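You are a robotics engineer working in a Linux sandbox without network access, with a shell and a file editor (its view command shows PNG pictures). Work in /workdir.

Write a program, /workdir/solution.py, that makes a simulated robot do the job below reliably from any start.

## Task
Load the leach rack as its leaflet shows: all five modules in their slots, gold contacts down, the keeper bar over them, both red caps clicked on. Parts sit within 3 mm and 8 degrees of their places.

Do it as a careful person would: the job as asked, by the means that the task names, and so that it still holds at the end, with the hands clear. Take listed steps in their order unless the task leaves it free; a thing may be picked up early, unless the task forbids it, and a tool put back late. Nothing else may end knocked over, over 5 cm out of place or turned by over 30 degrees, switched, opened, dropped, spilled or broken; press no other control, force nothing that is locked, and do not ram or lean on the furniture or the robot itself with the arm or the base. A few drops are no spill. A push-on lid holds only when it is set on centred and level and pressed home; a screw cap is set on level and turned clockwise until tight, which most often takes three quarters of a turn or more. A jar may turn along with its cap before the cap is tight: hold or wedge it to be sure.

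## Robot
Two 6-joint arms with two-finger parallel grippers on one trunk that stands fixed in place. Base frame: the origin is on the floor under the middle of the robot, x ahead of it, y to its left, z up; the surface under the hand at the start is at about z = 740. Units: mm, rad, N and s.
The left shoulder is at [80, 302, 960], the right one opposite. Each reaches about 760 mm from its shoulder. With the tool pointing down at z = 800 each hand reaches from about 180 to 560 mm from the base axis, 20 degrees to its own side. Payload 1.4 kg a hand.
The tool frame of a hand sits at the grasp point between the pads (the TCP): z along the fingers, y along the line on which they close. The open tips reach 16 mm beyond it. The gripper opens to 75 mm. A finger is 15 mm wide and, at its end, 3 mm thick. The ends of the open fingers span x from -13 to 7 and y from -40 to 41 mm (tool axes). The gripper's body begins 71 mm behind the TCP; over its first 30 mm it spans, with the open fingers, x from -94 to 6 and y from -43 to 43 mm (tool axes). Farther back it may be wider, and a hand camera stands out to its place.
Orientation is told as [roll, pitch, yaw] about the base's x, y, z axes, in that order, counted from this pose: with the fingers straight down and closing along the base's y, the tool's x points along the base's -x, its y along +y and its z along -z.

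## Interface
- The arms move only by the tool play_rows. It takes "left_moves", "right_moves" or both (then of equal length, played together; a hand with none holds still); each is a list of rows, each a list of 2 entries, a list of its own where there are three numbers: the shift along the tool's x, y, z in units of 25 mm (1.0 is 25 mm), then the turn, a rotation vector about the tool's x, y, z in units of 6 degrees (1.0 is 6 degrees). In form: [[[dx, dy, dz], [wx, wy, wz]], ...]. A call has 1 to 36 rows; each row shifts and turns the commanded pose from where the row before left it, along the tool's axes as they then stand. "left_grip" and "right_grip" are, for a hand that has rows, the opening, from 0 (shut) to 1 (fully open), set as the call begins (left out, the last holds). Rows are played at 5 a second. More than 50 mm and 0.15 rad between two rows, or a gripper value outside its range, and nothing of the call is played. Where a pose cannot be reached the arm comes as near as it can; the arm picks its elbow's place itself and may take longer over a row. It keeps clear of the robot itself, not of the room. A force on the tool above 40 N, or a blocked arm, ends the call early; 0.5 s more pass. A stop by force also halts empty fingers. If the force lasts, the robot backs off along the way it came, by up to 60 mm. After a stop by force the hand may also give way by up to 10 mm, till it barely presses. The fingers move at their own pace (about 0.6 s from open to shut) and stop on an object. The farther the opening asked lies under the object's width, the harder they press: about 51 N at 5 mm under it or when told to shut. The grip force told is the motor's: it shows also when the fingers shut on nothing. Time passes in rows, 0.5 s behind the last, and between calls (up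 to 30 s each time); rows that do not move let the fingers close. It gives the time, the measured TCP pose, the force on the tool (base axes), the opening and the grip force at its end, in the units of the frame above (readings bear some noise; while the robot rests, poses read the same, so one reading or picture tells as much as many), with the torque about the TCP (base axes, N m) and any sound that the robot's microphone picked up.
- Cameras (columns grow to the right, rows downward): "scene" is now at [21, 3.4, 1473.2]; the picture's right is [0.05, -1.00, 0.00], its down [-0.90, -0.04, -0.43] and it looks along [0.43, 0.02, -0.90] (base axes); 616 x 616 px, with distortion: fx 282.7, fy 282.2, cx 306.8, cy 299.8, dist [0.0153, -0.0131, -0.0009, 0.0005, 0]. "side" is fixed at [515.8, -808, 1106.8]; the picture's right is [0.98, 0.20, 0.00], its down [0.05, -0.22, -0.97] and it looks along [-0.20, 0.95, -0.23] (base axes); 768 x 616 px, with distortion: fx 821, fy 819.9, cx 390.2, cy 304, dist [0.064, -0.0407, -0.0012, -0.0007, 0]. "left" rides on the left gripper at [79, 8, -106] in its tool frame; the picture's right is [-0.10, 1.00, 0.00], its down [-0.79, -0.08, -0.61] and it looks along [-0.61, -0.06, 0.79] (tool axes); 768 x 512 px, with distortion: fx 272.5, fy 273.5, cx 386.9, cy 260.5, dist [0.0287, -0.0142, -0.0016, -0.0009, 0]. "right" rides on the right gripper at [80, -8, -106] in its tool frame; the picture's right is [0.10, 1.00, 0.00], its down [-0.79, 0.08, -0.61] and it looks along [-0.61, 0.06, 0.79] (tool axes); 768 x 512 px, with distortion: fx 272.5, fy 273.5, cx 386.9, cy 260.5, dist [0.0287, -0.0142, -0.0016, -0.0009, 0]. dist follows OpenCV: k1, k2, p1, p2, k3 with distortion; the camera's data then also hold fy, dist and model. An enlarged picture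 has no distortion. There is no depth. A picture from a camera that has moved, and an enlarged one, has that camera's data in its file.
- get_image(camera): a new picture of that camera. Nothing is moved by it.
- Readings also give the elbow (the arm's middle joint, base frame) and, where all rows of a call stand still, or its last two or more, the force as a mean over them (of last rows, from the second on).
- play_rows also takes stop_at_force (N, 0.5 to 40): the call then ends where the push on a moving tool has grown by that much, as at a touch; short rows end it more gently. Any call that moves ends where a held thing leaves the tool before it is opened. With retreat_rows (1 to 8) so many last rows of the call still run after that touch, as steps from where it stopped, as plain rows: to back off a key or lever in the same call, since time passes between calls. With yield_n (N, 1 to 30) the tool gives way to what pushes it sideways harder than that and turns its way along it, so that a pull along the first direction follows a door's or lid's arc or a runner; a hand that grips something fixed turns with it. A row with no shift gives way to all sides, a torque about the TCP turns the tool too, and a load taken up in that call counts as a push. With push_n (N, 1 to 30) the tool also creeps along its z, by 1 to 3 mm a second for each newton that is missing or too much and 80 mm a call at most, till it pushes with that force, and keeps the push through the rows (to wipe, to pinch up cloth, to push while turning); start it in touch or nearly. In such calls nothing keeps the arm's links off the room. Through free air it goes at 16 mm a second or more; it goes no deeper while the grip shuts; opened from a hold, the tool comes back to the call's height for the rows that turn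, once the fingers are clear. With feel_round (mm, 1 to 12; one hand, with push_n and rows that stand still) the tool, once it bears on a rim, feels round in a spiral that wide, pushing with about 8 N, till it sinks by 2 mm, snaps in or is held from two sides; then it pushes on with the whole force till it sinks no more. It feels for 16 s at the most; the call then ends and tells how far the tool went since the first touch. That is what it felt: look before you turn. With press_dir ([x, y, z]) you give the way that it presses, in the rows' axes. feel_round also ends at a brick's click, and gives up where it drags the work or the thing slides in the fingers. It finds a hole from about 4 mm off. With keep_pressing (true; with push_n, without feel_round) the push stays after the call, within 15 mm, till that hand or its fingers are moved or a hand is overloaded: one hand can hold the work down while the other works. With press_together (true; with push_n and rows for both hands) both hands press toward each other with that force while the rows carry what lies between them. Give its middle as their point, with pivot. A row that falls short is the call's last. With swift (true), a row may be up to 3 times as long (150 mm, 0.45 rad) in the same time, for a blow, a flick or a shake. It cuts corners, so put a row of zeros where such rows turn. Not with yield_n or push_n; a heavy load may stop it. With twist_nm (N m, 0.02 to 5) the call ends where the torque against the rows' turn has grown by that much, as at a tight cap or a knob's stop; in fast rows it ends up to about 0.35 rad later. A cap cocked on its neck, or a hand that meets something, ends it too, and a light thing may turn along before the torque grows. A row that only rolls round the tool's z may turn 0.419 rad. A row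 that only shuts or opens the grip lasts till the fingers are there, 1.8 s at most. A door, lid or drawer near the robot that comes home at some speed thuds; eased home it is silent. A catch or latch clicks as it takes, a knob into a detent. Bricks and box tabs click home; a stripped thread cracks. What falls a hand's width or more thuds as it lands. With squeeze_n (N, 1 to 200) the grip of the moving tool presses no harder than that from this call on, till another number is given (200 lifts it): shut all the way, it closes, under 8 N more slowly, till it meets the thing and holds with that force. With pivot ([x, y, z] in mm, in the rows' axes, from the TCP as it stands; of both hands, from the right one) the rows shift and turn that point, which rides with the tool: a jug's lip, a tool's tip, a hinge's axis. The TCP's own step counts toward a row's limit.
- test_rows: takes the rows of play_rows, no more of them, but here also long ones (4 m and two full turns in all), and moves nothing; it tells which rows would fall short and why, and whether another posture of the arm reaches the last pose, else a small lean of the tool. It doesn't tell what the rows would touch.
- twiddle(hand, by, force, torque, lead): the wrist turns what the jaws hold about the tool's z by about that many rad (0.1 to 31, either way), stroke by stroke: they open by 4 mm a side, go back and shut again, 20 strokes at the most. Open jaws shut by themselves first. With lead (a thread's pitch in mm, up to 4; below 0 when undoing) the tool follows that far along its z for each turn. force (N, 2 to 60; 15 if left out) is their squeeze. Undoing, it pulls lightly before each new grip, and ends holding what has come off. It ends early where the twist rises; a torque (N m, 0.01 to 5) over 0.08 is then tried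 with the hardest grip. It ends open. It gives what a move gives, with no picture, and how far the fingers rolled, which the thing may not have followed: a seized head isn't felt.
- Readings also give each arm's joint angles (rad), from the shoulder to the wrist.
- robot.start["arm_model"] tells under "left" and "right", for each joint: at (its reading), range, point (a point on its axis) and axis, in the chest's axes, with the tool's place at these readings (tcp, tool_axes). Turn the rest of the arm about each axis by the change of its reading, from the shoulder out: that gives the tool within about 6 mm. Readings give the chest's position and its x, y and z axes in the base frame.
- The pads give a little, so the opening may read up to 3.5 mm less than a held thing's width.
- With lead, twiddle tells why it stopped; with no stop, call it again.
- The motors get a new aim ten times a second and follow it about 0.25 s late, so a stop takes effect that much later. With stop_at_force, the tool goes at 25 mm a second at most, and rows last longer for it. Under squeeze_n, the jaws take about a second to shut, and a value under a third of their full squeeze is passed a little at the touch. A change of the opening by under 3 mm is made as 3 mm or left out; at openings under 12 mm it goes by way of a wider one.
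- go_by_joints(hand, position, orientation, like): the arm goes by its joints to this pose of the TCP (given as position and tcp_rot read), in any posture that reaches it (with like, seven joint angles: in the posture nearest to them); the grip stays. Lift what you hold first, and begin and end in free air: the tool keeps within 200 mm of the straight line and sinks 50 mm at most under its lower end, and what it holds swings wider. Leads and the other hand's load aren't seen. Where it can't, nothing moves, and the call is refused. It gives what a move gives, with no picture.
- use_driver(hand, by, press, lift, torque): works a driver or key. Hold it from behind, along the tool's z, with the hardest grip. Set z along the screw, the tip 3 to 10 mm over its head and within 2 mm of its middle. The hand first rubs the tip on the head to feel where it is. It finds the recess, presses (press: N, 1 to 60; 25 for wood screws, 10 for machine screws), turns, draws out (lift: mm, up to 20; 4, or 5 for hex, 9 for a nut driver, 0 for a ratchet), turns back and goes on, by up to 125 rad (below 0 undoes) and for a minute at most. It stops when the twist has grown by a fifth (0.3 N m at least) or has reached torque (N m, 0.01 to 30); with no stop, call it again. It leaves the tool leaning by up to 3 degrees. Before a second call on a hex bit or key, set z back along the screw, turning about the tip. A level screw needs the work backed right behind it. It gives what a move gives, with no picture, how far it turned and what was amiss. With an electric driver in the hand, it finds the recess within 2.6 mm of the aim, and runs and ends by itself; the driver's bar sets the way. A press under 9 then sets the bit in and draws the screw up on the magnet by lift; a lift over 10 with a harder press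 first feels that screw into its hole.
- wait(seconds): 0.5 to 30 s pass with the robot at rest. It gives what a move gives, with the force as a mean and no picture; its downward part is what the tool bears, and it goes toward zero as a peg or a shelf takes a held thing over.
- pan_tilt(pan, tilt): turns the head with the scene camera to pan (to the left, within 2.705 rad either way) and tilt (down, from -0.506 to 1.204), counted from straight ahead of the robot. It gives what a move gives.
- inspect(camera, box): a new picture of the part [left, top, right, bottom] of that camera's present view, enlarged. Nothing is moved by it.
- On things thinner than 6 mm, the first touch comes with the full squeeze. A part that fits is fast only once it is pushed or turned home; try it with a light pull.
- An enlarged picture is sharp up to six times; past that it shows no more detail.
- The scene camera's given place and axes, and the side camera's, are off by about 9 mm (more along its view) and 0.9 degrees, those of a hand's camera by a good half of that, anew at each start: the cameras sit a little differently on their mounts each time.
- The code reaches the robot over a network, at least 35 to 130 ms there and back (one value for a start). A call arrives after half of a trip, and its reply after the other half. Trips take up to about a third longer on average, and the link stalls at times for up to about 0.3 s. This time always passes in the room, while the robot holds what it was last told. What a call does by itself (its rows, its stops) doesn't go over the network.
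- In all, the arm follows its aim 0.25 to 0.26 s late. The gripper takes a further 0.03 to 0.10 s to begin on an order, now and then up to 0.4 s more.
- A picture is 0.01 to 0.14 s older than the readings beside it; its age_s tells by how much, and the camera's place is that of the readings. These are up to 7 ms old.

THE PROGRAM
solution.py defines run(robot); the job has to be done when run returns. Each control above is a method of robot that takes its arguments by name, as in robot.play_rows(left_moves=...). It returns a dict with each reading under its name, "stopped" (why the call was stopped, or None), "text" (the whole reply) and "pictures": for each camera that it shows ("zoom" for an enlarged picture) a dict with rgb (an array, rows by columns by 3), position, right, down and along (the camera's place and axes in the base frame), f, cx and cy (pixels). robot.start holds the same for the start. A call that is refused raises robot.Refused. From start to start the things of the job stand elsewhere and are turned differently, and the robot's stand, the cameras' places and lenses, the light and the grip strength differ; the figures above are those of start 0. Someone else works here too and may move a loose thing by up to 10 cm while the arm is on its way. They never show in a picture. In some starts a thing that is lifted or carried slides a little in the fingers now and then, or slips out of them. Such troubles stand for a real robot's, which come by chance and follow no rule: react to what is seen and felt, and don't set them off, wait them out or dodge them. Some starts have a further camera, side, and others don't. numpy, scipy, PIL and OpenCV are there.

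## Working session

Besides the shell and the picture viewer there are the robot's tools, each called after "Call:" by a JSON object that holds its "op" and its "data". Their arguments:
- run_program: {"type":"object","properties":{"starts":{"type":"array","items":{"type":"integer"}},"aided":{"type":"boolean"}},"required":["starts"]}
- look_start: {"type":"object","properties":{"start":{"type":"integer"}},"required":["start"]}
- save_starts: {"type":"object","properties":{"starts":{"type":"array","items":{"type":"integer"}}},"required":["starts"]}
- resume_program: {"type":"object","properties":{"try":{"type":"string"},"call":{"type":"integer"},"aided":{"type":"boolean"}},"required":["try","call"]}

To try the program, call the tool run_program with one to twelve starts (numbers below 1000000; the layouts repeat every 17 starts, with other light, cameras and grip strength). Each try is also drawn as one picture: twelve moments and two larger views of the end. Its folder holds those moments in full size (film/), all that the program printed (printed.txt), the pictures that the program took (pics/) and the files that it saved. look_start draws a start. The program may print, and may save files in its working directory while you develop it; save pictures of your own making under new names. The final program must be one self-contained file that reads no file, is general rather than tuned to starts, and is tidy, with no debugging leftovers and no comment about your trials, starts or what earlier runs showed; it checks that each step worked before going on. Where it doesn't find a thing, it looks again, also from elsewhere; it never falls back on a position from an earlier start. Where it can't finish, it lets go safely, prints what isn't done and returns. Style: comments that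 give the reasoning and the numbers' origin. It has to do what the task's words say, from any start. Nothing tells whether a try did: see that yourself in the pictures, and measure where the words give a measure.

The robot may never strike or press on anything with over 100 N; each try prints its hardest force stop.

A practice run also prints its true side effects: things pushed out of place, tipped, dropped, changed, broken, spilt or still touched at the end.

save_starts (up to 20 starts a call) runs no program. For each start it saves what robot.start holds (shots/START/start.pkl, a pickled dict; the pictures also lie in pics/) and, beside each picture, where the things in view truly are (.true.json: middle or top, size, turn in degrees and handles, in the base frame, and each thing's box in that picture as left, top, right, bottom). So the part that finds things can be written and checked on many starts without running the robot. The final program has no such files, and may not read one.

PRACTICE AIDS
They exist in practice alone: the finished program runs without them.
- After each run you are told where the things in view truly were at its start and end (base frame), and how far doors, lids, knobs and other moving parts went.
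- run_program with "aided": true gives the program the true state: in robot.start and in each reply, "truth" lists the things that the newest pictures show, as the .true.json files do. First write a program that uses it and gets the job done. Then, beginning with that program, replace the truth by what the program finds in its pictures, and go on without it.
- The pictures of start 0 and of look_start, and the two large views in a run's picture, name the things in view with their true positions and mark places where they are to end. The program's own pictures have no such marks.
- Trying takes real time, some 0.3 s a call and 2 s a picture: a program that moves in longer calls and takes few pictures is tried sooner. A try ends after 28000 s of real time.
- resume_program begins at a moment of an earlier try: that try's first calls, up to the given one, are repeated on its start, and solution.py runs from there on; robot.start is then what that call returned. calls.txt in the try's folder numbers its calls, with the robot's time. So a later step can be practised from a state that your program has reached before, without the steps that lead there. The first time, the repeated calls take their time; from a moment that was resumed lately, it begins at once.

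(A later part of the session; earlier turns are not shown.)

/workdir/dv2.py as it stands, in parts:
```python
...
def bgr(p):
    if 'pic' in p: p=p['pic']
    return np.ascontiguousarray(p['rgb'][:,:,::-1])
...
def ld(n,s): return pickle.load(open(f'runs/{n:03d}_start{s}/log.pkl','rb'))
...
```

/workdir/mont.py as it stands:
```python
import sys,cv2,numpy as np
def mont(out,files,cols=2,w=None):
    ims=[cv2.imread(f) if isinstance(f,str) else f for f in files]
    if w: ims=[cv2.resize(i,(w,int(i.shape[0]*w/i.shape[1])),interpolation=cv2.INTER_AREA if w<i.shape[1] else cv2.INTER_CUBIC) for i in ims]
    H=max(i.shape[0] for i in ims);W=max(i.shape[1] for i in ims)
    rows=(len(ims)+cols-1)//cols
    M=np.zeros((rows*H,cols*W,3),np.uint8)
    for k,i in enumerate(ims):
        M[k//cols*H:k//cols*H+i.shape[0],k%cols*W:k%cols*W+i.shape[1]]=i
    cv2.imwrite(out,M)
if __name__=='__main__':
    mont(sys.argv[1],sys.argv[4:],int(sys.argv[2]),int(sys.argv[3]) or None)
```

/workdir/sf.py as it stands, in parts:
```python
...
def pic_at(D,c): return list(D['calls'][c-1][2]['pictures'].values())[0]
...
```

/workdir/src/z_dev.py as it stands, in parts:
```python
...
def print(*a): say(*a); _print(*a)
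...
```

```bash
cd /workdir && cat src/b_view.py src/b2_shape.py
```

```text
# ---------------------------------------------------------------- pictures

def given_pose(picture):
    axes = np.array([picture["right"], picture["down"], picture["along"]]).T
    return frame(picture["position"], Rotation.from_matrix(axes).as_matrix())


class View:
    """A picture with its lens, the best known pose of its camera, and the hand that is in the way."""

    def __init__(self, picture, pose, hiding=()):
        self.hiding = list(hiding)
        self.rgb = picture["rgb"].astype(np.float32)
        self.size = np.array(self.rgb.shape[1::-1])
        self.focal = np.array([picture["f"], picture.get("fy", picture["f"])], float)
        self.centre = np.array([picture["cx"], picture["cy"]], float)
        self.dist = np.array(picture.get("dist", np.zeros(5)), float)
        self.pose = pose
        self.tints = {}

    def tinted(self, tint):
        if tint not in self.tints:
            self.tints[tint] = tint(cv2.GaussianBlur(self.rgb, (0, 0), 0.8)).astype(np.float32)
        return self.tints[tint]

    @property
    def eye(self):
        return self.pose[:3, 3]

    def pixels(self, points, pose=None):
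        pose = self.pose if pose is None else pose
        local = (np.asarray(points, float) - pose[:3, 3]) @ pose[:3, :3]
        depth = np.maximum(local[..., 2], 1.0)
        x, y = local[..., 0] / depth, local[..., 1] / depth
        k1, k2, p1, p2, k3 = self.dist
        r = np.minimum(x * x + y * y, 3.5)      # the lens model holds only inside the picture
        radial = 1 + r * (k1 + r * (k2 + r * k3))
        bent = np.stack([x * radial + 2 * p1 * x * y + p2 * (r + 2 * x * x),
                         y * radial + 2 * p2 * x * y + p1 * (r + 2 * y * y)], -1)
        return bent * self.focal + self.centre

    def on_plane(self, pixels, z):
        """Where the rays through these pixels reach height z."""
        lens = np.array([[self.focal[0], 0, self.centre[0]], [0, self.focal[1], self.centre[1]], [0, 0, 1]])
        flat = cv2.undistortPoints(np.asarray(pixels, float).reshape(-1, 1, 2), lens, self.dist)[:, 0]
        rays = np.c_[flat, np.ones(len(flat))] @ self.pose[:3, :3].T
        return self.eye + rays * ((z - self.eye[2]) / np.minimum(rays[:, 2], -1e-3))[:, None]

    def inside(self, pixels, margin=2):
        return np.all((pixels > margin) & (pixels < self.size - 1 - margin), axis=-1)

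    def scale(self, points):
        """Pixels to a millimetre at these points."""
        return self.focal[0] / np.maximum((np.asarray(points) - self.eye) @ self.pose[:3, 2], 1.0)

    def normals(self, points, directions, pose=None):
        """Pixels of points on edges, and the edges' normals in the picture."""
        pixels = self.pixels(points, pose)
        along = unit(self.pixels(points + 0.1 * directions, pose) - pixels + 1e-12)
        return pixels, np.c_[along[:, 1], -along[:, 0]]


def sample(image, pixels):
    flat = pixels.reshape(-1, 2).astype(np.float32)
    padded = np.vstack([flat, np.zeros((1000 - len(flat) % 1000, 2), np.float32)])     # remap wants a grid
    values = cv2.remap(image, padded.reshape(-1, 1000, 2), None, cv2.INTER_LINEAR,
                       borderMode=cv2.BORDER_REPLICATE)
    return values.reshape((-1,) + image.shape[2:])[:len(flat)].reshape(pixels.shape[:-1] + image.shape[2:])


def steepest_rise(image, pixels, normals, reach):
    """Along each normal, the place where the image rises most, and by how much in a pixel."""
    steps = np.arange(-reach - 0.5, reach + 0.51, 0.5)
    profile = sample(image, pixels[:, None] + normals[:, None] * steps[:, None])
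    rise = profile[:, 2:] - profile[:, :-2]
    best = np.clip(rise.argmax(1), 1, rise.shape[1] - 2)
    before, peak, after = (rise[np.arange(len(rise)), best + k] for k in (-1, 0, 1))
    between = np.clip(0.5 * (before - after) / np.minimum(before - 2 * peak + after, -1e-6), -1, 1)
    return pixels + normals * (steps[1:-1][best] + 0.5 * between)[:, None], peak


# ---------------------------------------------------------------- hand camera against its fingers

# The hand cameras as designed (tool frame); the true mounts differ by some millimetres.
MOUNTS = {"left": frame([79.66, 7.98, -106.26], rot([-0.4968, -0.5475, 1.60134])),
          "right": frame([79.47, -7.68, -106.93], rot([-0.53363, -0.4838, 1.41516]))}

# Edges of the fingers that the hand camera sees, measured in its pictures: both ends as
# (x, distance from the pad's face, z), the finger that has the edge (0 both, 1 the plain one,
# 2 the one with the toothed rail), the side on which the background lies, and the sample count.
FINGER_EDGES = [((7.0, 2.84, 14.03), (7.06, 6.57, -7.21), 0, 1, 8),
                ((7.27, 7.13, -12.03), (7.32, 20.02, -42.99), 0, 1, 14),
                ((1.07, 0.24, 15.53), (-5.1, 0.15, 14.71), 0, -1, 3),
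                ((-7.96, -0.12, 10.96), (-35.25, 1.25, -19.78), 0, -1, 12),
                ((3.01, 24.68, -62.82), (-24.01, 24.38, -62.97), 1, 1, 10),
                ((5.96, 24.19, -57.98), (5.75, 24.36, -66.98), 2, 1, 4),
                ((1.98, 25.31, -69.63), (-15.04, 25.3, -69.62), 2, 1, 6),
                ((7.89, -27.0, -64.73), (7.74, -17.0, -64.63), 2, 1, 5),
                ((6.39, 0.62, 15.26), (4.39, 0.02, 15.26), 0, -1, 1)]
FULL_OPENING = 75.0


def find_mount(side, views):
    """The hand camera's pose in the tool frame, from the outline of the open fingers."""
    points, directions = [], []
    for (start, end, owner, sense, count), finger in itertools.product(FINGER_EDGES, (-1, 1)):
        if owner in (0, 1 if (finger < 0) == (side == "left") else 2):
            line = np.linspace(start, end, 2 * count + 1)[1::2]
            points.append((line + Y * FULL_OPENING / 2) * [1, finger, 1])
            directions += [unit(np.subtract(end, start) * [1, finger, 1]) * sense * finger] * count
    points, directions = np.vstack(points), np.array(directions)

    # Over several pictures the background averages out, while the dark fingers stay.
    view = views[0]
    mean = np.mean([each.rgb for each in views], axis=0)
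    grey = cv2.cvtColor(mean, cv2.COLOR_RGB2GRAY)
    soft = cv2.GaussianBlur(np.log(grey + 15), (0, 0), 2.5)
    slope = np.dstack([cv2.Sobel(soft, -1, 1, 0), cv2.Sobel(soft, -1, 0, 1)]) / 8
    shifts = np.array(list(itertools.product(np.arange(-18, 18.1, 1.5), repeat=3)))
    normals = view.normals(points, directions, MOUNTS[side])[1]
    tried = view.pixels(points - shifts[:, None], MOUNTS[side])
    score = np.clip((sample(slope, tried) * normals).sum(-1), -0.02, 0.05).mean(1)
    score -= 0.03 * sample(np.log(grey + 15) + mean.std(-1) / 8, tried - 4 * normals).mean(1)

    def mount(x):
        return frame(MOUNTS[side][:3, 3] + x[:3], rot(x[3:]) @ MOUNTS[side][:3, :3])

    x = np.r_[shifts[score.argmax()], 0, 0, 0]
    grey = cv2.GaussianBlur(grey, (0, 0), 0.7)
    for reach in (8, 6, 4, 2.5):
        pixels, normals = view.normals(points, directions, mount(x))
        edges, rise = steepest_rise(grey, pixels, normals, reach)

        def misfit(x):
            across = ((view.pixels(points, mount(x)) - edges) * normals).sum(1)
            return np.r_[across[rise > 4] / (reach / 8), x[:3] / 6, x[3:] / 0.005]

        x = least_squares(misfit, x, loss="cauchy").x
    return mount(x)


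# ---------------------------------------------------------------- shapes, and fitting them to pictures

class Solid:
    """A convex body, given by its corners."""

    def __init__(self, corners):
        self.corners = np.asarray(corners, float)
        hull = ConvexHull(self.corners)
        self.planes = np.unique(hull.equations.round(6), axis=0)
        self.edges = []
        for face, (simplex, neighbours) in enumerate(zip(hull.simplices, hull.neighbors)):
            for k, other in enumerate(neighbours):
                normals = hull.equations[[face, other], :3]
                if other > face and normals[0] @ normals[1] < 0.9999:
                    self.edges.append((*self.corners[np.delete(simplex, k)], normals))
        self.wire = np.vstack([self.corners] + [spaced(a, b, 5) for a, b, _ in self.edges])

    def outline(self, eye, spacing):
        """Points of the silhouette and its directions, such that View.normals point outward."""
        points, directions = [], []
        for a, b, normals in self.edges:
            facing = normals @ (eye - a)
            if facing[0] * facing[1] < 0:
                line = spaced(a, b, spacing)
                points.append(line)
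                directions += [unit(b - a) * np.sign(np.cross(b - a, a - eye) @ normals.sum(0))] * len(line)
        return np.vstack(points), np.array(directions)

    def blocks(self, eye, points, margin, depth=1.0):
        """Whether the body, grown by margin, lies on the rays from the eye to depth times as far as the points."""
        room = margin - self.planes[:, :3] @ eye - self.planes[:, 3]
        rate = (points - eye) @ self.planes[:, :3].T + 1e-9
        enters = np.where(rate < 0, room / rate, 0).max(1)
        leaves = np.where(rate > 0, room / rate, depth).min(1)
        return (enters > 0) & (enters < np.minimum(leaves, depth))

    def distance(self, points):
        """A lower bound of the points' least distance from the body; below zero inside."""
        return (points @ self.planes[:, :3].T + self.planes[:, 3]).max(1).min()


def spaced(a, b, spacing):
    count = int(np.linalg.norm(b - a) / spacing) + 1
    return np.linspace(a, b, 2 * count + 1)[1::2]


def rim(length, width, radius, z=0.0, at=(0, 0)):
    """Corners of a rounded rectangle, counterclockwise."""
    corners = []
    for k, (sx, sy) in enumerate([(1, 1), (-1, 1), (-1, -1), (1, -1)]):
        for angle in (k + np.linspace(0, 1, 6 if radius else 1)) * np.pi / 2:
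            corners.append([at[0] + sx * (length / 2 - radius) + radius * np.cos(angle),
                            at[1] + sy * (width / 2 - radius) + radius * np.sin(angle), z])
    corners = np.array(corners)
    return corners[np.linalg.norm(corners - np.roll(corners, 1, 0), axis=1) > 1e-6]


def block(length, width, low, high, radius=0.0, at=(0, 0)):
    return Solid(np.vstack([rim(length, width, radius, z, at) for z in (low, high)]))


def rod(width, low, high, at=(0, 0)):
    return block(width, width, low, high, width / 2, at)


def curve(corners, spacing):
    """Points and directions along a closed line on a face that looks up; outward if counterclockwise."""
    legs = [(spaced(a, b, spacing), unit(a - b)) for a, b in zip(corners, np.roll(corners, -1, 0))]
    return np.vstack([line for line, _ in legs]), np.vstack([[way] * len(line) for line, way in legs])


class Shape:
    """A thing's bodies, and what tells it from its surroundings in a picture.

    tint makes an image that is higher on the thing than beside it. The thing is fitted by the
    silhouette of its faces (all bodies unless told) and by the closed curves on its top, sampled
    every spacing mm. It is looked for among patches of that image, each kind given by its level
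    and least width. ways is the number of turns about z in which it looks the same.
    """

    def __init__(self, name, solids, tint=None, faces=None, curves=(), spacing=2.5, patches=(), ways=2):
        self.name, self.solids, self.tint, self.curves = name, solids, tint, curves
        self.spacing, self.patches, self.ways, self.round = spacing, patches, ways, ways > 2
        self.faces = solids if faces is None else faces
        self.corners = np.vstack([solid.corners for solid in solids])
        self.wire = np.vstack([solid.wire for solid in solids])
        self.size = np.ptp(self.corners, axis=0)

    def outline(self, view, pose, others):
        """Points of the outline that this view should show, and their directions (the thing's axes)."""
        eye = apply(inverse(pose), view.eye)
        pieces = []
        for face in self.faces:
            points, directions = face.outline(eye, self.spacing)
            free = np.ones(len(points), bool)
            for other in self.faces:
                if other is not face:
                    free &= ~other.blocks(eye, points, 0.5, depth=3)
            pieces.append((points[free], directions[free]))
        for points, directions in self.curves:
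            free = np.ones(len(points), bool)
            for solid in self.solids:
                free &= ~solid.blocks(eye, points + Z * 0.7, 0.5)
            pieces.append((points[free], directions[free]))
        points, directions = (np.vstack(part) for part in zip(*pieces))
        world = apply(pose, points)
        free = view.inside(view.pixels(world), 4)
        for shape, place in [*others, *view.hiding]:
            back = inverse(place)
            for solid in shape.solids:
                free &= ~solid.blocks(apply(back, view.eye), apply(back, world), 0.6)
        return points[free], directions[free]


def clearance(a, pose_a, b, pose_b):
    """About the least distance between two shapes."""
    a_in_b = inverse(pose_b) @ pose_a
    wire_a, wire_b = apply(a_in_b, a.wire), apply(inverse(a_in_b), b.wire)
    return min([solid.distance(wire_a) for solid in b.solids] + [solid.distance(wire_b) for solid in a.solids])


def search(shape, pose, view, others, steps, blur):
    """Of the poses these steps away, the one whose outline lies best on edges in the view."""
    points, directions = shape.outline(view, pose, others)
    if len(points) < 8:
        return pose
    points, directions = points[::len(points) // 120 + 1], directions[::len(points) // 120 + 1]
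    blur = max(blur * view.scale(pose[:3, 3]), 1.0)
    soft = cv2.GaussianBlur(view.tinted(shape.tint), (0, 0), blur)
    normals = view.normals(apply(pose, points), directions @ pose[:3, :3].T)[1]
    moved = Rotation.from_rotvec(steps[:, 3:]).as_matrix() @ points.T + steps[:, :3, None]
    pixels = view.pixels(apply(pose, moved.transpose(0, 2, 1)))
    drop = sample(soft, pixels - normals * blur) - sample(soft, pixels + normals * blur)
    # The root counts many faint edges for more than a few strong ones.
    return nudged(pose, steps[(np.sign(drop) * np.sqrt(np.abs(drop))).mean(1).argmax()])


def grid(**spans):
    """All steps with x, y, z, roll, pitch or yaw = (limit, pitch of the grid)."""
    axes = [np.arange(-round(spans[name][0] / spans[name][1]), round(spans[name][0] / spans[name][1]) + 1)
            * spans[name][1] if name in spans else [0.0] for name in ("x", "y", "z", "roll", "pitch", "yaw")]
    return np.stack(np.meshgrid(*axes, indexing="ij"), -1).reshape(-1, 6)


def spread(shift, turn):
    """Standard deviations of a pose along (mm) and about (degrees) its own axes."""
    return np.r_[np.broadcast_to(shift, 3), np.broadcast_to(turn, 3) * DEG]


class Fit:
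    """A shape's pose from its edges in some views, held to the prior where they tell nothing.

    share is the part of the expected outline that was found in each view, and doubt the standard
    deviations left.
    """

    def __init__(self, shape, prior, prior_doubt, views, others=(), start=None, reaches=(3.0, 1.5, 0.8)):
        self.pose = prior if start is None else start
        for reach in reaches:
            edges = [self.edges(shape, view, others, reach) for view in views]
            for _ in range(4):
                information = np.diag(prior_doubt ** -2.0)
                pull = information @ gap(self.pose, prior)
                self.share = []
                for view, (points, found, normals, strong) in zip(views, edges):
                    world = apply(self.pose, points)
                    pixels, scale = view.pixels(world), view.scale(world)
                    off = ((found - pixels) * normals).sum(1) / scale
                    rates = np.stack([((view.pixels(world + 0.01 * axis) - pixels) * normals).sum(1)
                                      for axis in self.pose[:3, :3].T], 1) / (0.01 * scale[:, None])
                    rows = np.c_[rates, np.cross(points, rates)]
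                    noise = np.hypot(0.15, 0.4 / scale)
                    # Neighbouring points err alike, so a view counts as a dozen readings at most.
                    weight = strong / (1 + (off / np.maximum(noise, reach / 3)) ** 2) ** 2
                    weight *= min(1, 12 / max(len(points), 1)) / noise ** 2
                    # Sheen and shadow shrink or swell a whole outline by some 0.3 mm; that part of
                    # the misfit is taken out, lest it be read as distance.
                    swell = weight / (weight.sum() + 0.3 ** -2)
                    rows, off = rows - swell @ rows, off - swell @ off
                    information += rows.T @ (rows * weight[:, None])
                    pull += rows.T @ (weight * off)
                    self.share.append(np.sum(strong & (np.abs(off) < np.hypot(0.5, 1.7 / scale)))
                                      / max(len(points), 12))
                self.pose = nudged(self.pose, np.linalg.solve(information, pull))
        self.doubt = np.sqrt(np.diag(np.linalg.inv(information)))

    def edges(self, shape, view, others, reach):
        points, directions = shape.outline(view, self.pose, others)
        pixels, normals = view.normals(apply(self.pose, points), directions @ self.pose[:3, :3].T)
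        if not len(points):
            return points, pixels, normals, np.zeros(0, bool)
        image = view.tinted(shape.tint)
        scale = view.scale(self.pose[:3, 3])
        found, _ = steepest_rise(-image, pixels, normals, max(reach * scale, 2.0))
        across = normals * max(0.5 * scale, 1.5)
        drop = sample(image, found - across) - sample(image, found + across)
        return points, found, normals, drop > 1


# Tints are scaled so that a drop of 1 across an edge is well above the grain.
def brightness(rgb):
    grey = rgb.mean(-1)
    return grey / (0.08 * np.percentile(grey, 90))


def darkness(rgb):
    return -brightness(rgb)


def greenness(rgb):
    return (rgb[..., 1] - rgb[..., 2]) / (rgb.mean(-1) + 25) / 0.07


def blueness(rgb):
    return (rgb[..., 2] - rgb[..., 1]) / (rgb.mean(-1) + 25) / 0.06


def redness(rgb):
    return (rgb[..., 0] - rgb[..., 1]) / (rgb.mean(-1) + 25) / 0.15


# The kit's sizes in mm, measured in the cameras' pictures. Each part's frame has its origin in
# the middle of its underside and x along its length.
PLATE_Z = 756.0     # the top at about 740, plus the board and the rack's plate of 8 mm each
HOLES = [(x, y) for x in (-33, -11, 11, 33) for y in (-48, -16, 16, 48)]
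POST_X, SHOULDER_Z, PIN_TIP_Z, SOCKET_Z = 68.0, 31.0, 48.5, 14.0
LONG_SLOTS, SHORT_SLOTS = (-44, 0, 44), (-22, 22)

RACK = Shape("rack",
             [block(156, 152, -8, 0, 8)]
             + [block(12, 13, 0, SOCKET_Z, at=(x, side * y))
                for slots, y in ((LONG_SLOTS, 65), (SHORT_SLOTS, 32)) for x in slots for side in (-1, 1)]
             + [rod(width, 0, top, (side * POST_X, 0))
                for width, top in ((12, SHOULDER_Z), (6, PIN_TIP_Z)) for side in (-1, 1)],
             brightness, faces=[],
             curves=[curve(rim(156, 152, 8), 4)]
             + [curve(rim(8, 8, 4, at=hole)[::-2], 4) for hole in HOLES],
             patches=[(8, 20), (10, 20)])
LONG = Shape("long module", [block(133.3, 3, 0, 30)], greenness, faces=[block(133.3, 1.3, 0, 30)],
             patches=[(2, 0), (3.5, 0)])
SHORT = Shape("short module", [block(67.6, 3, 0, 30)], blueness, faces=[block(67.6, 1.2, 3, 30)], spacing=1.5,
              patches=[(1.2, 0), (2, 0), (3, 0)])
BAR = Shape("keeper bar", [block(156, 22, 0, 8, 4), block(50, 12, 8, 28, 2)], blueness,
            curves=[curve(rim(7, 7, 3.5, 8, (side * POST_X, 0))[::-1], 2) for side in (-1, 1)],
            patches=[(3, 9), (5, 9), (9, 9)])
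CAP = Shape("cap", [Solid(np.vstack([rim(width, width, width / 2, z)
                                     for width, z in ((14.6, 0), (15.6, 1), (15.6, 15), (14, 16))]))],
            redness, spacing=1.5, patches=[(3, 6)], ways=12)
# A cap that has fallen over: on its side with the hole toward -x, or with the hole up.
CAP_MIDDLE = Z * 7.9
CAP_ON_SIDE, CAP_HOLE_UP = (
    Shape("cap", [Solid(apply(frame(CAP_MIDDLE, rot(Y * turn * DEG)), CAP.corners - CAP_MIDDLE))],
          redness, spacing=1.5, ways=ways) for turn, ways in ((90, 1), (180, 12)))
BOARD = Shape("board", [block(270, 540, -8, 0)], darkness, faces=[], curves=[curve(rim(270, 540, 0), 8)])
STAND = Shape("robot's stand", [block(270, 900, 700, 875, at=(35, 0))])     # in the base frame
TABLE = Shape("table", [block(700, 900, -16, -8)])      # in the board's frame, as is the next
# Where things that are not part of the job may be: clothes beside the board, the leaflet's slope behind it.
MARGINS = Shape("margins", [block(500, 200, -8, 45, at=(0, side * 390)) for side in (-1, 1)]
                + [Solid([[x, y, z] for x, z in ((185, 45), (330, 45), (330, 265)) for y in (-250, 250)])])
HOLDERS = {module: Shape("holders", [block(13, 12, 0, 11, at=(side * (module.size[0] / 2 - 1.7), 0))
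                                     for side in (-1, 1)]) for module in (LONG, SHORT)}


@functools.lru_cache(None)
def gripper(opening):
    """Fingers, body, wrist and camera in the tool frame (see FINGER_EDGES and the robot's data)."""
    camera = apply(frame([79, 0, -106], rot(-Y * 38 * DEG)), block(32, 46, -30, 5).corners)
    solids = [block(100, 86, -110, -71, at=(-44, 0)), rod(70, -200, -110, (-44, 0)),
              Solid(camera), block(70, 20, -135, -100, at=(30, 0))]
    # A finger's sections from its end up: z, x of its back, thickness.
    sections = [(15.5, -6, 2.8), (-9, -26, 6.8), (-43, -58, 20), (-71, -84, 25)]
    for finger, piece in itertools.product((-1, 1), (sections[:2], sections[1:])):
        solids.append(Solid([[x, finger * (opening / 2 + y), z] for z, back, thick in piece
                             for x, y in ((7, 0), (7, thick), (back, 0), (back, thick / 2))]))
    return Shape("gripper", solids)
```

```bash
cd /workdir && ls runs/026_start54 && grep -n "cap\|take\|survey\|TROUBLE" runs/026_start54/said.txt | tail -40 | cut -c1-220; cat dv2.py; cat v1.py; cat sf.py; cat t15.py
```

```text
calls.txt
film
film.png
log.pkl
pics
printed.txt
said.txt
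solution.py
68:   take 151 0 [-0.3 -0.2 -0.1 0.0 -0.3 0.2] [1. 1. 1.] [-1.1 -0.5 -0.4 -0.1 -0.0 -0.0]
72:   take 162 60 [0.4 3.5 60.1 1.1 -0.5 0.4] [0.95 0.95] [-1.3 -2.2 -1.7 -0.9 0.7 -0.6]
73:   take 164 0 [-0.1 0.5 -0.5 -0.3 0.1 0.1] [0.92 0.95 0.9 ] [-1.4 -2.1 -1.8 -0.4 0.5 -0.7]
85:cap left 3.21 [428. -71. 750.] lean 42 [-10.    0.   25.7] 36 yaws 0 -30 12
87:   take 187 60 [-2.6 0.5 59.3 0.0 0.2 -0.2] [1. 1.] [2.3 -1.5 0.7 -0.0 -0.0 0.2]
88:   take 189 0 [1.4 -2.2 -1.2 0.0 -0.0 -0.5] [0.98 1.   0.67] [0.5 -1.4 1.8 0.0 0.0 0.6]
89:   take 191 0 [0.8 1.1 0.3 -0.1 0.0 0.3] [0.98 1.   0.98] [0.7 -1.5 1.7 0.1 -0.0 0.4]
124:  check 246 cap 0.0 [1.]
125:cap right 3.75 [672. -84. 750.] lean 42 [-10.    0.   25.7] 36 yaws 29 60 12
127:   take 248 60 [-0.2 4.6 64.6 -0.2 -0.4 -0.5] [1. 1.] [0.2 -4.6 -0.3 0.1 0.0 0.4]
128:   take 250 0 [1.0 -0.9 5.5 0.1 -0.4 -0.1] [0.98 1.   0.86] [0.5 -4.5 -0.6 0.1 0.0 0.3]
129:   take 252 0 [-1.8 2.4 -0.8 -0.3 0.2 -0.1] [0.88 1.   0.84] [0.2 -4.6 -0.4 0.2 0.0 0.6]
130:   take 254 0 [-0.5 -1.7 -1.9 -0.2 0.1 -0.4] [0.86 1.   0.91] [-0.7 -4.5 0.3 0.3 0.0 0.7]
131:   take 256 0 [-2.4 0.1 -0.9 0.6 0.4 0.2] [0.84 1.   0.86] [0.4 -4.6 -0.5 0.0 0.0 0.5]
132:TROUBLE 258 the fingers missed the cap
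133:  check 260 cap 0.0 [0.]
134:survey 2 [('cap', array([710., -21., 742.])), ('cap', array([646.,  25., 750.]))]
135:TROUBLE 263 a cap lies out of reach
136:  check 264 cap 0.0 [0.]
137:survey 2 [('cap', array([710., -21., 742.])), ('cap', array([646.,  25., 750.]))]
138:TROUBLE 267 a cap lies out of reach
139:  check 268 cap 0.0 [0.]
140:survey 2 [('cap', array([710., -21., 742.]))]
141:TROUBLE 271 a cap lies out of reach
142:  check 272 cap 0.0 [0.]
143:survey 2 [('cap', array([710., -21., 742.]))]
144:TROUBLE 275 a cap lies out of reach
145:  check 276 cap 0.0 [0.]
146:survey 2 [('cap', array([710., -21., 742.])), ('cap', array([646.,  25., 750.]))]
147:TROUBLE 279 a cap lies out of reach
148:  check 280 cap 0.0 [0.]
149:survey 2 [('cap', array([710., -21., 742.]))]
150:TROUBLE 283 a cap lies out of reach
151:  check 284 cap 0.0 [0.]
152:survey 2 [('cap', array([710., -21., 742.]))]
153:TROUBLE 287 a cap lies out of reach
154:  check 288 cap 0.0 [0.]
155:survey 2 [('cap', array([710., -21., 742.]))]
156:TROUBLE 291 a cap lies out of reach
157:Not finished: a cap lies out of reach. Not in place: 1 x cap
import pickle,glob,sys,cv2,numpy as np
from mont import mont
np.set_printoptions(suppress=True,precision=3,linewidth=170)
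def rdir(n=None,k=0):
    return sorted(glob.glob('runs/*'))[-1] if n is None else (sorted(glob.glob(f'runs/{n:03d}_*'))[k] if k<=0 else f'runs/{n:03d}_start{k}')
def load(n=None,k=0): return pickle.load(open(rdir(n,k)+'/log.pkl','rb'))
def bgr(p):
    if 'pic' in p: p=p['pic']
    return np.ascontiguousarray(p['rgb'][:,:,::-1])
def allpics(D): return [(i+1,n,kw,list(r['pictures'].values())[0]) for i,(n,kw,r) in enumerate(D['calls']) if n in('get_image','inspect')]
from core import *
def draw(view,items,k=1,crop=None):
    im=cv2.resize(np.ascontiguousarray(view.rgb[:,:,::-1]).astype(np.uint8),None,fx=k,fy=k,interpolation=cv2.INTER_CUBIC);U=[]
    for shape,pose,others,col in items:
        P=shape.outline(view,pose,others)[0] if others is not None else shape.wire
        for u in view.pixels(apply(pose,P)):
            if np.abs(u).max()<5000: cv2.circle(im,tuple((((u+.5)*k-.5)*16).astype(int)),14,col,-1,cv2.LINE_AA,4)
    if crop is not None: im=im[int(crop[1]*k):int(crop[3]*k),int(crop[0]*k):int(crop[2]*k)]
    return im
def dg(v): return np.r_[v[:3],v[3:]/DEG].round(2)
RK={0:(420,70),1:(520,-80),5:(520,-80),2:(470,-30),10:(470,-30),3:(570,20),4:(470,20),9:(470,20),6:(420,-80),7:(420,-80),8:(470,70),12:(470,70),15:(470,70),11:(520,-30),13:(420,-30),14:(470,-130),16:(420,20)}
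def ld(n,s): return pickle.load(open(f'runs/{n:03d}_start{s}/log.pkl','rb'))
def nt(D,t): return [n for n in D['notes'] if n['tag']==t]
import sys
from dv2 import *
from sf import pic_at
n,s=int(sys.argv[1]),int(sys.argv[2]);D=ld(n,s)
ims=[]
for c in map(int,sys.argv[3:]):
    while D['calls'][c-1][0] not in('get_image','inspect'): c+=1
    im=bgr(pic_at(D,c)).copy();cv2.putText(im,str(c),(3,20),0,.7,(0,0,255),2);ims.append(im)
mont('v/a.png',ims,3 if len(ims)>4 else 2,600 if len(ims)>4 else None)
# show fits: python sf.py run start callfrom callto [shape]
from dv2 import *
def pic_at(D,c): return list(D['calls'][c-1][2]['pictures'].values())[0]
def fits(D,a,b,name=None):
    out={}
    for n in D['notes']:
        if n['tag']=='fit' and a<=n['call']<=b and (name is None or name in n['shape']):
            for (c,P),pts,sh in zip(n['views'],n['points'],n['share']): out.setdefault(c,[]).append((n,P,pts,sh))
    ims=[]
    for c in sorted(out):
        p=pic_at(D,c);im=bgr(p).copy();y=14
        for n,P,pts,sh in out[c]:
            col=(0,255,255) if n['shape'] in('rack','board') else (255,0,255)
            for u in View(p,P).pixels(apply(n['pose'],pts)): cv2.circle(im,tuple((u*16).astype(int)),12,col,-1,cv2.LINE_AA,4)
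            cv2.putText(im,'%d %s %.2f'%(c,n['shape'],sh),(3,y),0,.5,(0,0,255),1);y+=15
        ims.append(im)
    return ims
if __name__=='__main__':
    A=sys.argv;D=pickle.load(open(f'runs/{int(A[1]):03d}_start{A[2]}/log.pkl','rb'));ims=fits(D,int(A[3]),int(A[4]),A[5] if len(A)>5 else None)
    print(len(ims));ims=ims[-12:];mont('v/a.png',ims,3 if len(ims)>4 else 2,600 if len(ims)>4 else None)
from dv2 import *
run,s,side=int(sys.argv[1]),int(sys.argv[2]),sys.argv[3]
D=ld(run,s)
for i,(n,kw,r) in enumerate(D['calls']):
    if int(sys.argv[4])<=i+1<=int(sys.argv[5]) and side+'_position' in r:
        mv=kw.get(side+'_moves',[])
        print(i+1,n[:4],len(mv),r[side+'_position'],r[side+'_tcp_rot'],'F',r[side+'_contact_force'],'w',r[side+'_grip_width'],r['stopped'] or '')
```

```bash
cd /workdir && python t15.py 26 54 right 245 262 && python v1.py 26 54 248 250 252 254 256 && python - <<'E'
from dv2 import *
D=ld(26,54)
for i in range(245,264):
    n,kw,r=D['calls'][i]; print(i+1,n,r.get('time_s'),kw.get('right_grip'),kw.get('camera'))
E
```

```text
245 play 0 [286.7, -438.9, 964.2] [0.028, -0.005, -0.379] F [1.3, -1.2, 0.1] w 27.9 
247 play 28 [661.6, -97.7, 836.8] [0.033, -0.724, 0.473] F [-0.3, 0.9, 2.2] w 36.0 
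249 play 7 [665.3, -101.7, 777.5] [0.042, -0.724, 0.471] F [0.8, 0.7, 3.1] w 36.0 
251 play 10 [661.1, -100.3, 771.5] [0.037, -0.714, 0.48] F [0.0, 0.9, 2.0] w 36.0 
253 play 10 [663.4, -103.7, 771.0] [0.04, -0.716, 0.475] F [6.0, 2.1, 1.3] w 36.0 
255 play 10 [661.7, -102.5, 771.3] [0.051, -0.711, 0.475] F [-2.3, 0.6, 1.9] w 36.0 
257 play 1 [661.7, -102.4, 771.2] [0.05, -0.71, 0.476] F [-6.2, -0.2, 1.2] w 0.0 
258 play 1 [661.6, -101.8, 771.5] [0.05, -0.712, 0.476] F [-0.8, -0.4, 0.4] w 36.0 
259 play 35 [289.5, -442.1, 967.2] [0.028, -0.016, -0.37] F [4.6, -2.2, 1.4] w 36.0 
246 inspect None None scene
247 play_rows 496.5 0.48 None
248 inspect None None right
249 play_rows 498.9 0.48 None
250 inspect None None right
251 play_rows 501.8 0.48 None
252 inspect None None right
253 play_rows 504.7 0.48 None
254 inspect None None right
255 play_rows 507.6 0.48 None
256 inspect None None right
257 play_rows 508.9 0.0 None
258 play_rows 510.3 0.48 None
259 play_rows 518.0 None None
260 inspect None None scene
261 inspect None None scene
262 inspect None None scene
263 inspect None None scene
264 inspect None None scene
```

View /workdir/v/a.png

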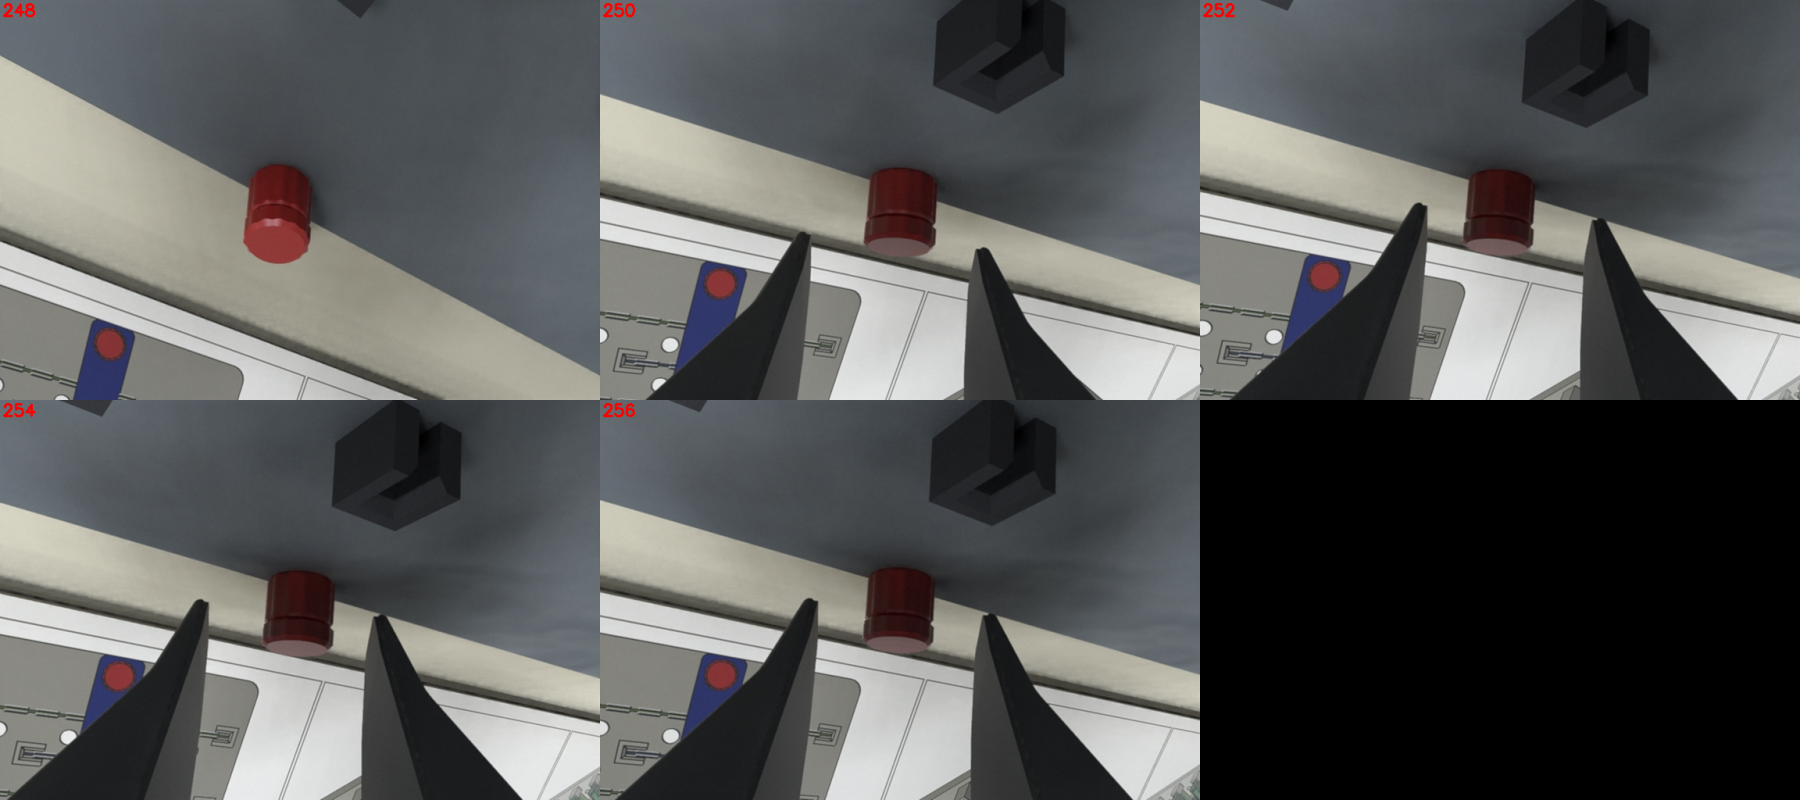

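```bash
cd /workdir && awk '/^keeper bar/{p=1} p' runs/026_start40/said.txt | cut -c1-170 | head -64
```

```text
keeper bar right 0.53 [ 412. -323.  749.] lean 12 [-2.7  0.  28.6] 38 yaws -2 0 2
   take 143 60 [1.0 1.5 62.0 0.7 0.2 -0.2] [0.96 0.96] [-2.6 -2.5 -1.5 -0.5 -0.0 0.1]
   take 145 0 [-0.3 1.4 0.4 -2.1 -0.1 -0.0] [0.96 0.95 0.74] [-2.7 -2.1 -1.5 1.6 0.3 0.2]
   measure 149 [1. 1.] [-0.7 0.7 0.4 0.1 -0.0 0.1] [0.93 0.17] [-0.0 0.0 -0.6 0.0 -0.1 -0.1]
  hover [ 1.2 -1.4 -2.6  1.2 -1.2 -3.1]
     slid 1
   measure 152 [0.99 1.  ] [-0.6 0.6 0.5 0.1 -0.0 0.1] [0.98 0.94] [0.1 -0.2 2.8 0.0 -3.0 -0.2]
  hover [ 0.1 -0.3 -1.5 -0.1 -0.2  6.3]
   measure 155 [1. 1.] [-0.9 0.8 0.4 0.0 -0.0 0.1] [0.89 0.91] [-0.0 -0.1 1.3 0.0 -0.7 0.2]
  hover [1.1 0.1 0.3 1.1 0.7 2.3]
   measure 158 [0.98 0.99] [-0.8 0.8 -0.2 0.0 -0.0 0.1] [1.   0.97] [0.1 -0.2 -0.6 0.1 0.3 0.1]
  down [0.5 -0.3 5.5 0.2 -0.6 0.3] [1.1, 3.0, 5.7]
   measure 161 [0.99 0.99] [-0.7 0.9 0.5 0.1 -0.0 0.0] [0.9 1. ] [0.2 -0.1 0.3 0.0 -0.6 0.2]
  hover [2.3 2.3 0.2 2.2 2.8 3.7]
   measure 164 [1.   0.99] [-1.0 0.9 0.2 0.2 0.0 0.1] [0.89 1.  ] [-0.0 -0.1 0.3 0.0 -0.1 0.2]
  hover [ 0.8  0.3 -0.4  0.8 -0.3 -0.1]
   measure 167 [0.99 1.  ] [-1.3 1.2 -0.5 0.0 0.1 0.1] [0.99 0.98] [0.1 -0.2 -0.6 0.1 -0.0 0.1]
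  down [0.4 -0.4 7.2 0.5 -0.3 -0.2] [-5.0, -2.8, 5.9]
   measure 170 [1. 1.] [-1.1 0.8 0.6 0.1 -0.0 0.2] [0.9 1. ] [0.2 -0.2 0.1 0.0 -0.5 0.2]
  hover [-0.1 -0.6 -0.8 -0.1 -0.2  1.3]
   measure 173 [0.99 1.  ] [-0.9 0.9 -0.5 0.0 0.1 0.1] [0.99 0.97] [-0.1 -0.2 -0.3 0.1 0.0 0.0]
  down [0.4 -0.2 7.6 0.0 -0.7 0.1] [2.1, 2.4, 7.1]
   measure 176 [1.   0.99] [-0.8 0.7 0.5 0.1 -0.0 0.1] [0.89 0.96] [0.0 -0.1 -0.1 0.0 0.1 0.2]
  hover [-0.2 -1.1 -0.3 -0.2 -0.9 -0.8]
   measure 179 [1. 1.] [-1.0 1.1 -0.5 0.0 0.1 0.1] [0.97 0.97] [-0.1 -0.2 -0.7 0.1 0.4 0.1]
  down [0.4 -0.3 8.0 -0.0 0.4 0.0] [0.8, 1.5, 7.8]
   measure 182 [1. 1.] [-1.1 0.8 0.6 0.1 -0.0 0.1] [0.9  0.92] [-0.0 -0.1 0.2 0.0 -0.2 0.2]
  hover [ 0.7  0.   0.2  0.7 -0.1  1.7]
   measure 185 [1. 1.] [-1.0 1.2 -0.5 0.1 0.0 0.1] [0.98 0.94] [-0.0 -0.2 -0.8 0.1 0.4 0.0]
  down [0.4 -0.3 7.3 -0.1 -0.2 -0.2] [1.7, 1.8, 7.3]
   measure 188 [1. 1.] [-0.9 0.9 0.3 0.1 -0.0 0.1] [0.9 1. ] [0.1 -0.2 -0.0 0.0 -0.2 0.2]
  hover [-0.1  0.4  1.  -0.1  0.5  2.6]
   measure 191 [0.99 1.  ] [-1.0 1.1 -0.4 0.1 0.0 0.1] [1. 1.] [-0.0 -0.1 -0.9 0.1 0.6 0.1]
  down [0.4 0.3 7.3 0.0 0.0 -0.1] [1.8, 1.2, 7.3]
   measure 194 [0.99 1.  ] [-1.1 0.7 0.1 0.1 0.0 0.1] [0.91 1.  ] [-0.0 -0.1 0.1 0.0 0.1 0.2]
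  hover [3.3 4.1 0.9 3.3 4.  4. ]
   measure 197 [1.   0.99] [-1.1 1.0 0.5 0.2 -0.0 0.2] [0.92 1.  ] [0.1 -0.1 -0.2 0.0 -0.2 0.2]
  hover [ 0.4 -0.6 -1.4  0.4 -1.  -0.9]
   measure 200 [0.99 0.99] [-1.1 1.2 -0.7 0.0 -0.0 0.1] [0.99 1.  ] [-0.1 -0.2 -0.5 0.0 0.5 0.1]
  down [0.4 -0.6 7.7 0.2 0.2 -0.2] [2.2, 2.8, 7.7]
   measure 203 [0.99 0.99] [-1.3 1.1 0.5 0.2 0.0 0.2] [0.88 0.9 ] [0.0 -0.1 0.2 0.0 -0.2 0.2]
  hover [ 0.8 -0.4 -0.3  0.8  0.2  1.6]
   measure 206 [1. 1.] [-1.1 0.9 -0.5 0.0 0.1 0.0] [0.99 0.95] [-0.0 -0.1 -0.9 0.1 0.4 0.1]
  down [0.4 -0.1 7.1 -0.1 -0.3 0.2] [1.0, 3.2, 7.7]
   measure 209 [1.   0.99] [-1.3 1.0 0.6 0.1 0.0 0.2] [0.89 0.88] [0.1 -0.1 -0.2 0.0 0.0 0.2]
  hover [-0.2  0.3 -1.3 -0.2 -0.3 -0.2]
   measure 212 [1.   0.99] [-0.9 1.3 -0.5 0.0 -0.0 0.2] [0.99 0.98] [-0.1 -0.2 -0.3 0.1 0.4 0.1]
  down [0.2 0.2 7.7 0.1 -0.2 -0.1] [0.5, 0.9, 6.3]
   measure 215 [1.   0.99] [-1.0 1.3 0.6 0.2 -0.0 0.2] [0.89 1.  ] [0.0 -0.1 0.1 0.0 -0.1 0.2]
  hover [ 0.3 -0.3 -0.9  0.3 -0.5  0.3]
   measure 218 [0.99 0.99] [-1.1 1.2 -0.8 0.0 0.0 0.2] [0.97 0.95] [-0.1 -0.2 -0.7 0.1 0.5 0.1]
  down [0.4 -0.4 7.5 0.1 0.1 -0.1] [0.6, 0.7, 8.2]
   measure 221 [1.   0.98] [-0.7 0.9 0.1 0.0 -0.0 0.0] [0.9 1. ] [0.0 -0.2 -0.0 0.0 -0.2 0.1]
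  hover [4.1 2.4 0.5 4.  3.6 4.2]
   measure 224 [1.   0.98] [-1.2 1.3 0.5 0.2 0.0 0.1] [0.93 0.98] [0.1 -0.2 -0.1 0.0 -0.2 0.1]
  hover [ 0.6 -0.2 -0.8  0.6 -0.4 -0.9]
   measure 227 [0.99 0.99] [-1.0 0.9 -0.4 0.0 0.0 0.1] [0.99 1.  ] [-0.1 -0.2 -0.7 0.1 0.7 0.1]
  down [0.4 -0.4 7.7 0.1 0.4 -0.1] [0.4, 0.3, 7.9]
   measure 230 [1.   0.99] [-1.2 1.2 0.6 0.1 0.1 0.1] [0.88 1.  ] [0.1 -0.0 0.1 0.0 -0.1 0.3]
  hover [-0.2  0.2 -2.1 -0.2 -0.3 -0. ]
   measure 233 [1. 1.] [-1.0 1.1 -0.6 0.1 0.0 0.1] [1.   0.95] [-0.1 -0.2 -0.6 0.1 0.3 0.1]
  down [0.4 0.2 7.1 0.1 -0.6 -0.3] [1.0, 1.4, 7.4]
   measure 236 [1.   0.98] [-1.3 1.3 0.4 0.2 0.0 0.2] [0.9  0.93] [-0.0 -0.2 0.1 0.0 -0.1 0.2]
  hover [ 0.8 -0.6 -0.7  0.8 -0.5 -0.1]
```

```bash
cd /workdir && awk '/^keeper bar/{p=1} p' runs/026_start40/said.txt | grep -v measure | cut -c1-170 | tail -n +36 | head -40; python t15.py 26 40 right 156 186; python - <<'E'
from dv2 import *
from sf import pic_at
D=ld(26,40)
ims=[]
for c in (178,179,181,182):
    im=bgr(pic_at(D,c)).copy();cv2.putText(im,str(c),(3,20),0,.7,(0,0,255),2);ims.append(im)
mont('v/a.png',ims,2,800)
E
```

```text
  hover [-0.2 -0.8 -4.6 -0.2 -0.8 -3.4]
  hover [-0.7  0.1  1.6 -0.7  0.7  3.3]
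  down [0.4 -0.2 7.2 0.2 -0.4 0.1] [1.5, 3.1, 8.0]
  hover [-0.2  0.1  0.1 -0.2  0.2  2.5]
  down [0.4 -0.1 6.0 0.2 -1.4 0.1] [2.3, 1.9, 7.7]
  hover [-0.1 -1.3 -3.5 -0.1 -1.2 -2.4]
  down [0.4 -0.2 8.3 0.2 0.3 0.1] [0.4, 1.2, 8.8]
  hover [ 0.1 -0.8 -3.5  0.  -0.7 -1. ]
  down [0.5 -0.2 6.4 0.1 -0.7 0.0] [1.5, 1.9, 7.2]
  hover [ 0.1  0.1 -2.3  0.  -0.6  0.5]
  down [0.4 0.0 7.4 0.1 -0.5 -0.3] [0.8, 0.9, 7.2]
  hover [1.5 3.5 1.2 1.4 3.9 5.2]
  hover [ 0.4 -0.4  1.2  0.4 -0.   1.3]
  down [0.5 -0.1 9.1 0.0 0.4 0.1] [2.3, 1.9, 8.3]
  hover [ 0.2 -0.5 -3.8  0.2  0.  -2.5]
  hover [ 0.2  0.3  0.   0.2 -0.5 -0.2]
  down [0.5 0.1 9.0 0.2 0.5 -0.2] [1.0, 1.4, 6.5]
  hover [ 0.8  0.1 -1.   0.8 -0.2  1.3]
  down [0.5 -0.0 8.1 0.0 -0.1 -0.1] [2.2, 0.1, 7.4]
  hover [-0.2 -0.1  1.3 -0.2  0.6  3.4]
  down [0.5 -0.0 8.0 -0.0 -0.1 0.2] [3.1, 2.8, 7.8]
TROUBLE in lower 302 the keeper bar does not go into its place
  check 304 keeper bar 0.0 [0.01]
  hover [ 0.8 -1.2 -7.   0.6  0.6 -1.2]
  hover [ 0.5  1.  -3.9  0.3  0.7  2.7]
  hover [-0.4  0.3 -1.1 -0.4  0.6 -0.4]
  down [1.0 0.1 -0.1 -0.2 -0.1 0.0] [-0.3, 1.3, 2.8]
  check 321 keeper bar 0.8 [0.99]
cap right 1.43 [307. -90. 749.] lean 12 [-2.7  0.  21.6] 36 yaws 81 0 12
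     attitude [ 0.98  0.02  0.    0.77  0.06  0.   -0.53]
   take 323 60 [-1.6 -0.8 58.3 0.4 0.3 -0.5] [0.97 0.98] [2.0 1.0 0.3 -0.2 0.0 0.7]
   take 325 0 [1.7 0.6 -1.7 -0.5 0.2 0.5] [0.92 0.94 0.92] [1.2 1.3 1.7 0.3 0.0 0.2]
   take 327 0 [-0.4 0.4 1.1 0.4 -0.1 -0.0] [0.91 0.94 0.86] [1.7 1.4 0.7 0.1 0.0 0.1]
  hover [ 0.9 -0.4  0.2  0.9 -0.4  0.2]
  hover [ 1.2 -0.4  1.   1.2 -0.4  1. ]
  hover [ 0.1 -1.1  0.1  0.1 -1.1  0.1]
  hover [0.4 0.9 1.2 0.4 0.9 1.2]
  down [0.2 0.1 0.8 0.3 0.3 0.1] [2.2, 2.3, 4.0]
  [344 heard: snap]
  press 7 [-4.3, -2.1, 9.1] 1
156 play 5 [417.7, -73.5, 820.6] [0.023, -0.201, 0.045] F [1.1, 3.0, 5.7] w 11.0 
159 play 11 [419.4, -70.8, 838.3] [0.025, -0.197, 0.042] F [0.8, 1.0, 3.4] w 11.0 
162 play 10 [418.4, -73.6, 835.4] [0.03, -0.173, 0.035] F [0.1, 1.4, 1.7] w 11.0 
165 play 5 [417.7, -73.4, 821.2] [0.029, -0.176, 0.037] F [-5.0, -2.8, 5.9] w 11.0 
168 play 11 [417.3, -73.8, 836.2] [0.022, -0.176, 0.043] F [0.0, 1.6, 2.2] w 11.0 
171 play 5 [418.1, -73.3, 821.2] [0.021, -0.174, 0.044] F [2.1, 2.4, 7.1] w 11.0 
174 play 11 [417.9, -74.4, 835.3] [0.017, -0.161, 0.042] F [-1.1, -0.1, 1.4] w 11.0 
177 play 5 [418.4, -73.2, 822.0] [0.021, -0.162, 0.042] F [0.8, 1.5, 7.8] w 11.0 
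180 play 11 [418.2, -73.4, 836.7] [0.019, -0.171, 0.04] F [-1.2, 1.1, 2.8] w 11.0 
183 play 5 [418.1, -73.0, 821.3] [0.019, -0.171, 0.04] F [1.7, 1.8, 7.3] w 11.0 
186 play 11 [417.7, -72.8, 837.3] [0.024, -0.168, 0.038] F [0.3, 0.7, 4.0] w 11.0 
```

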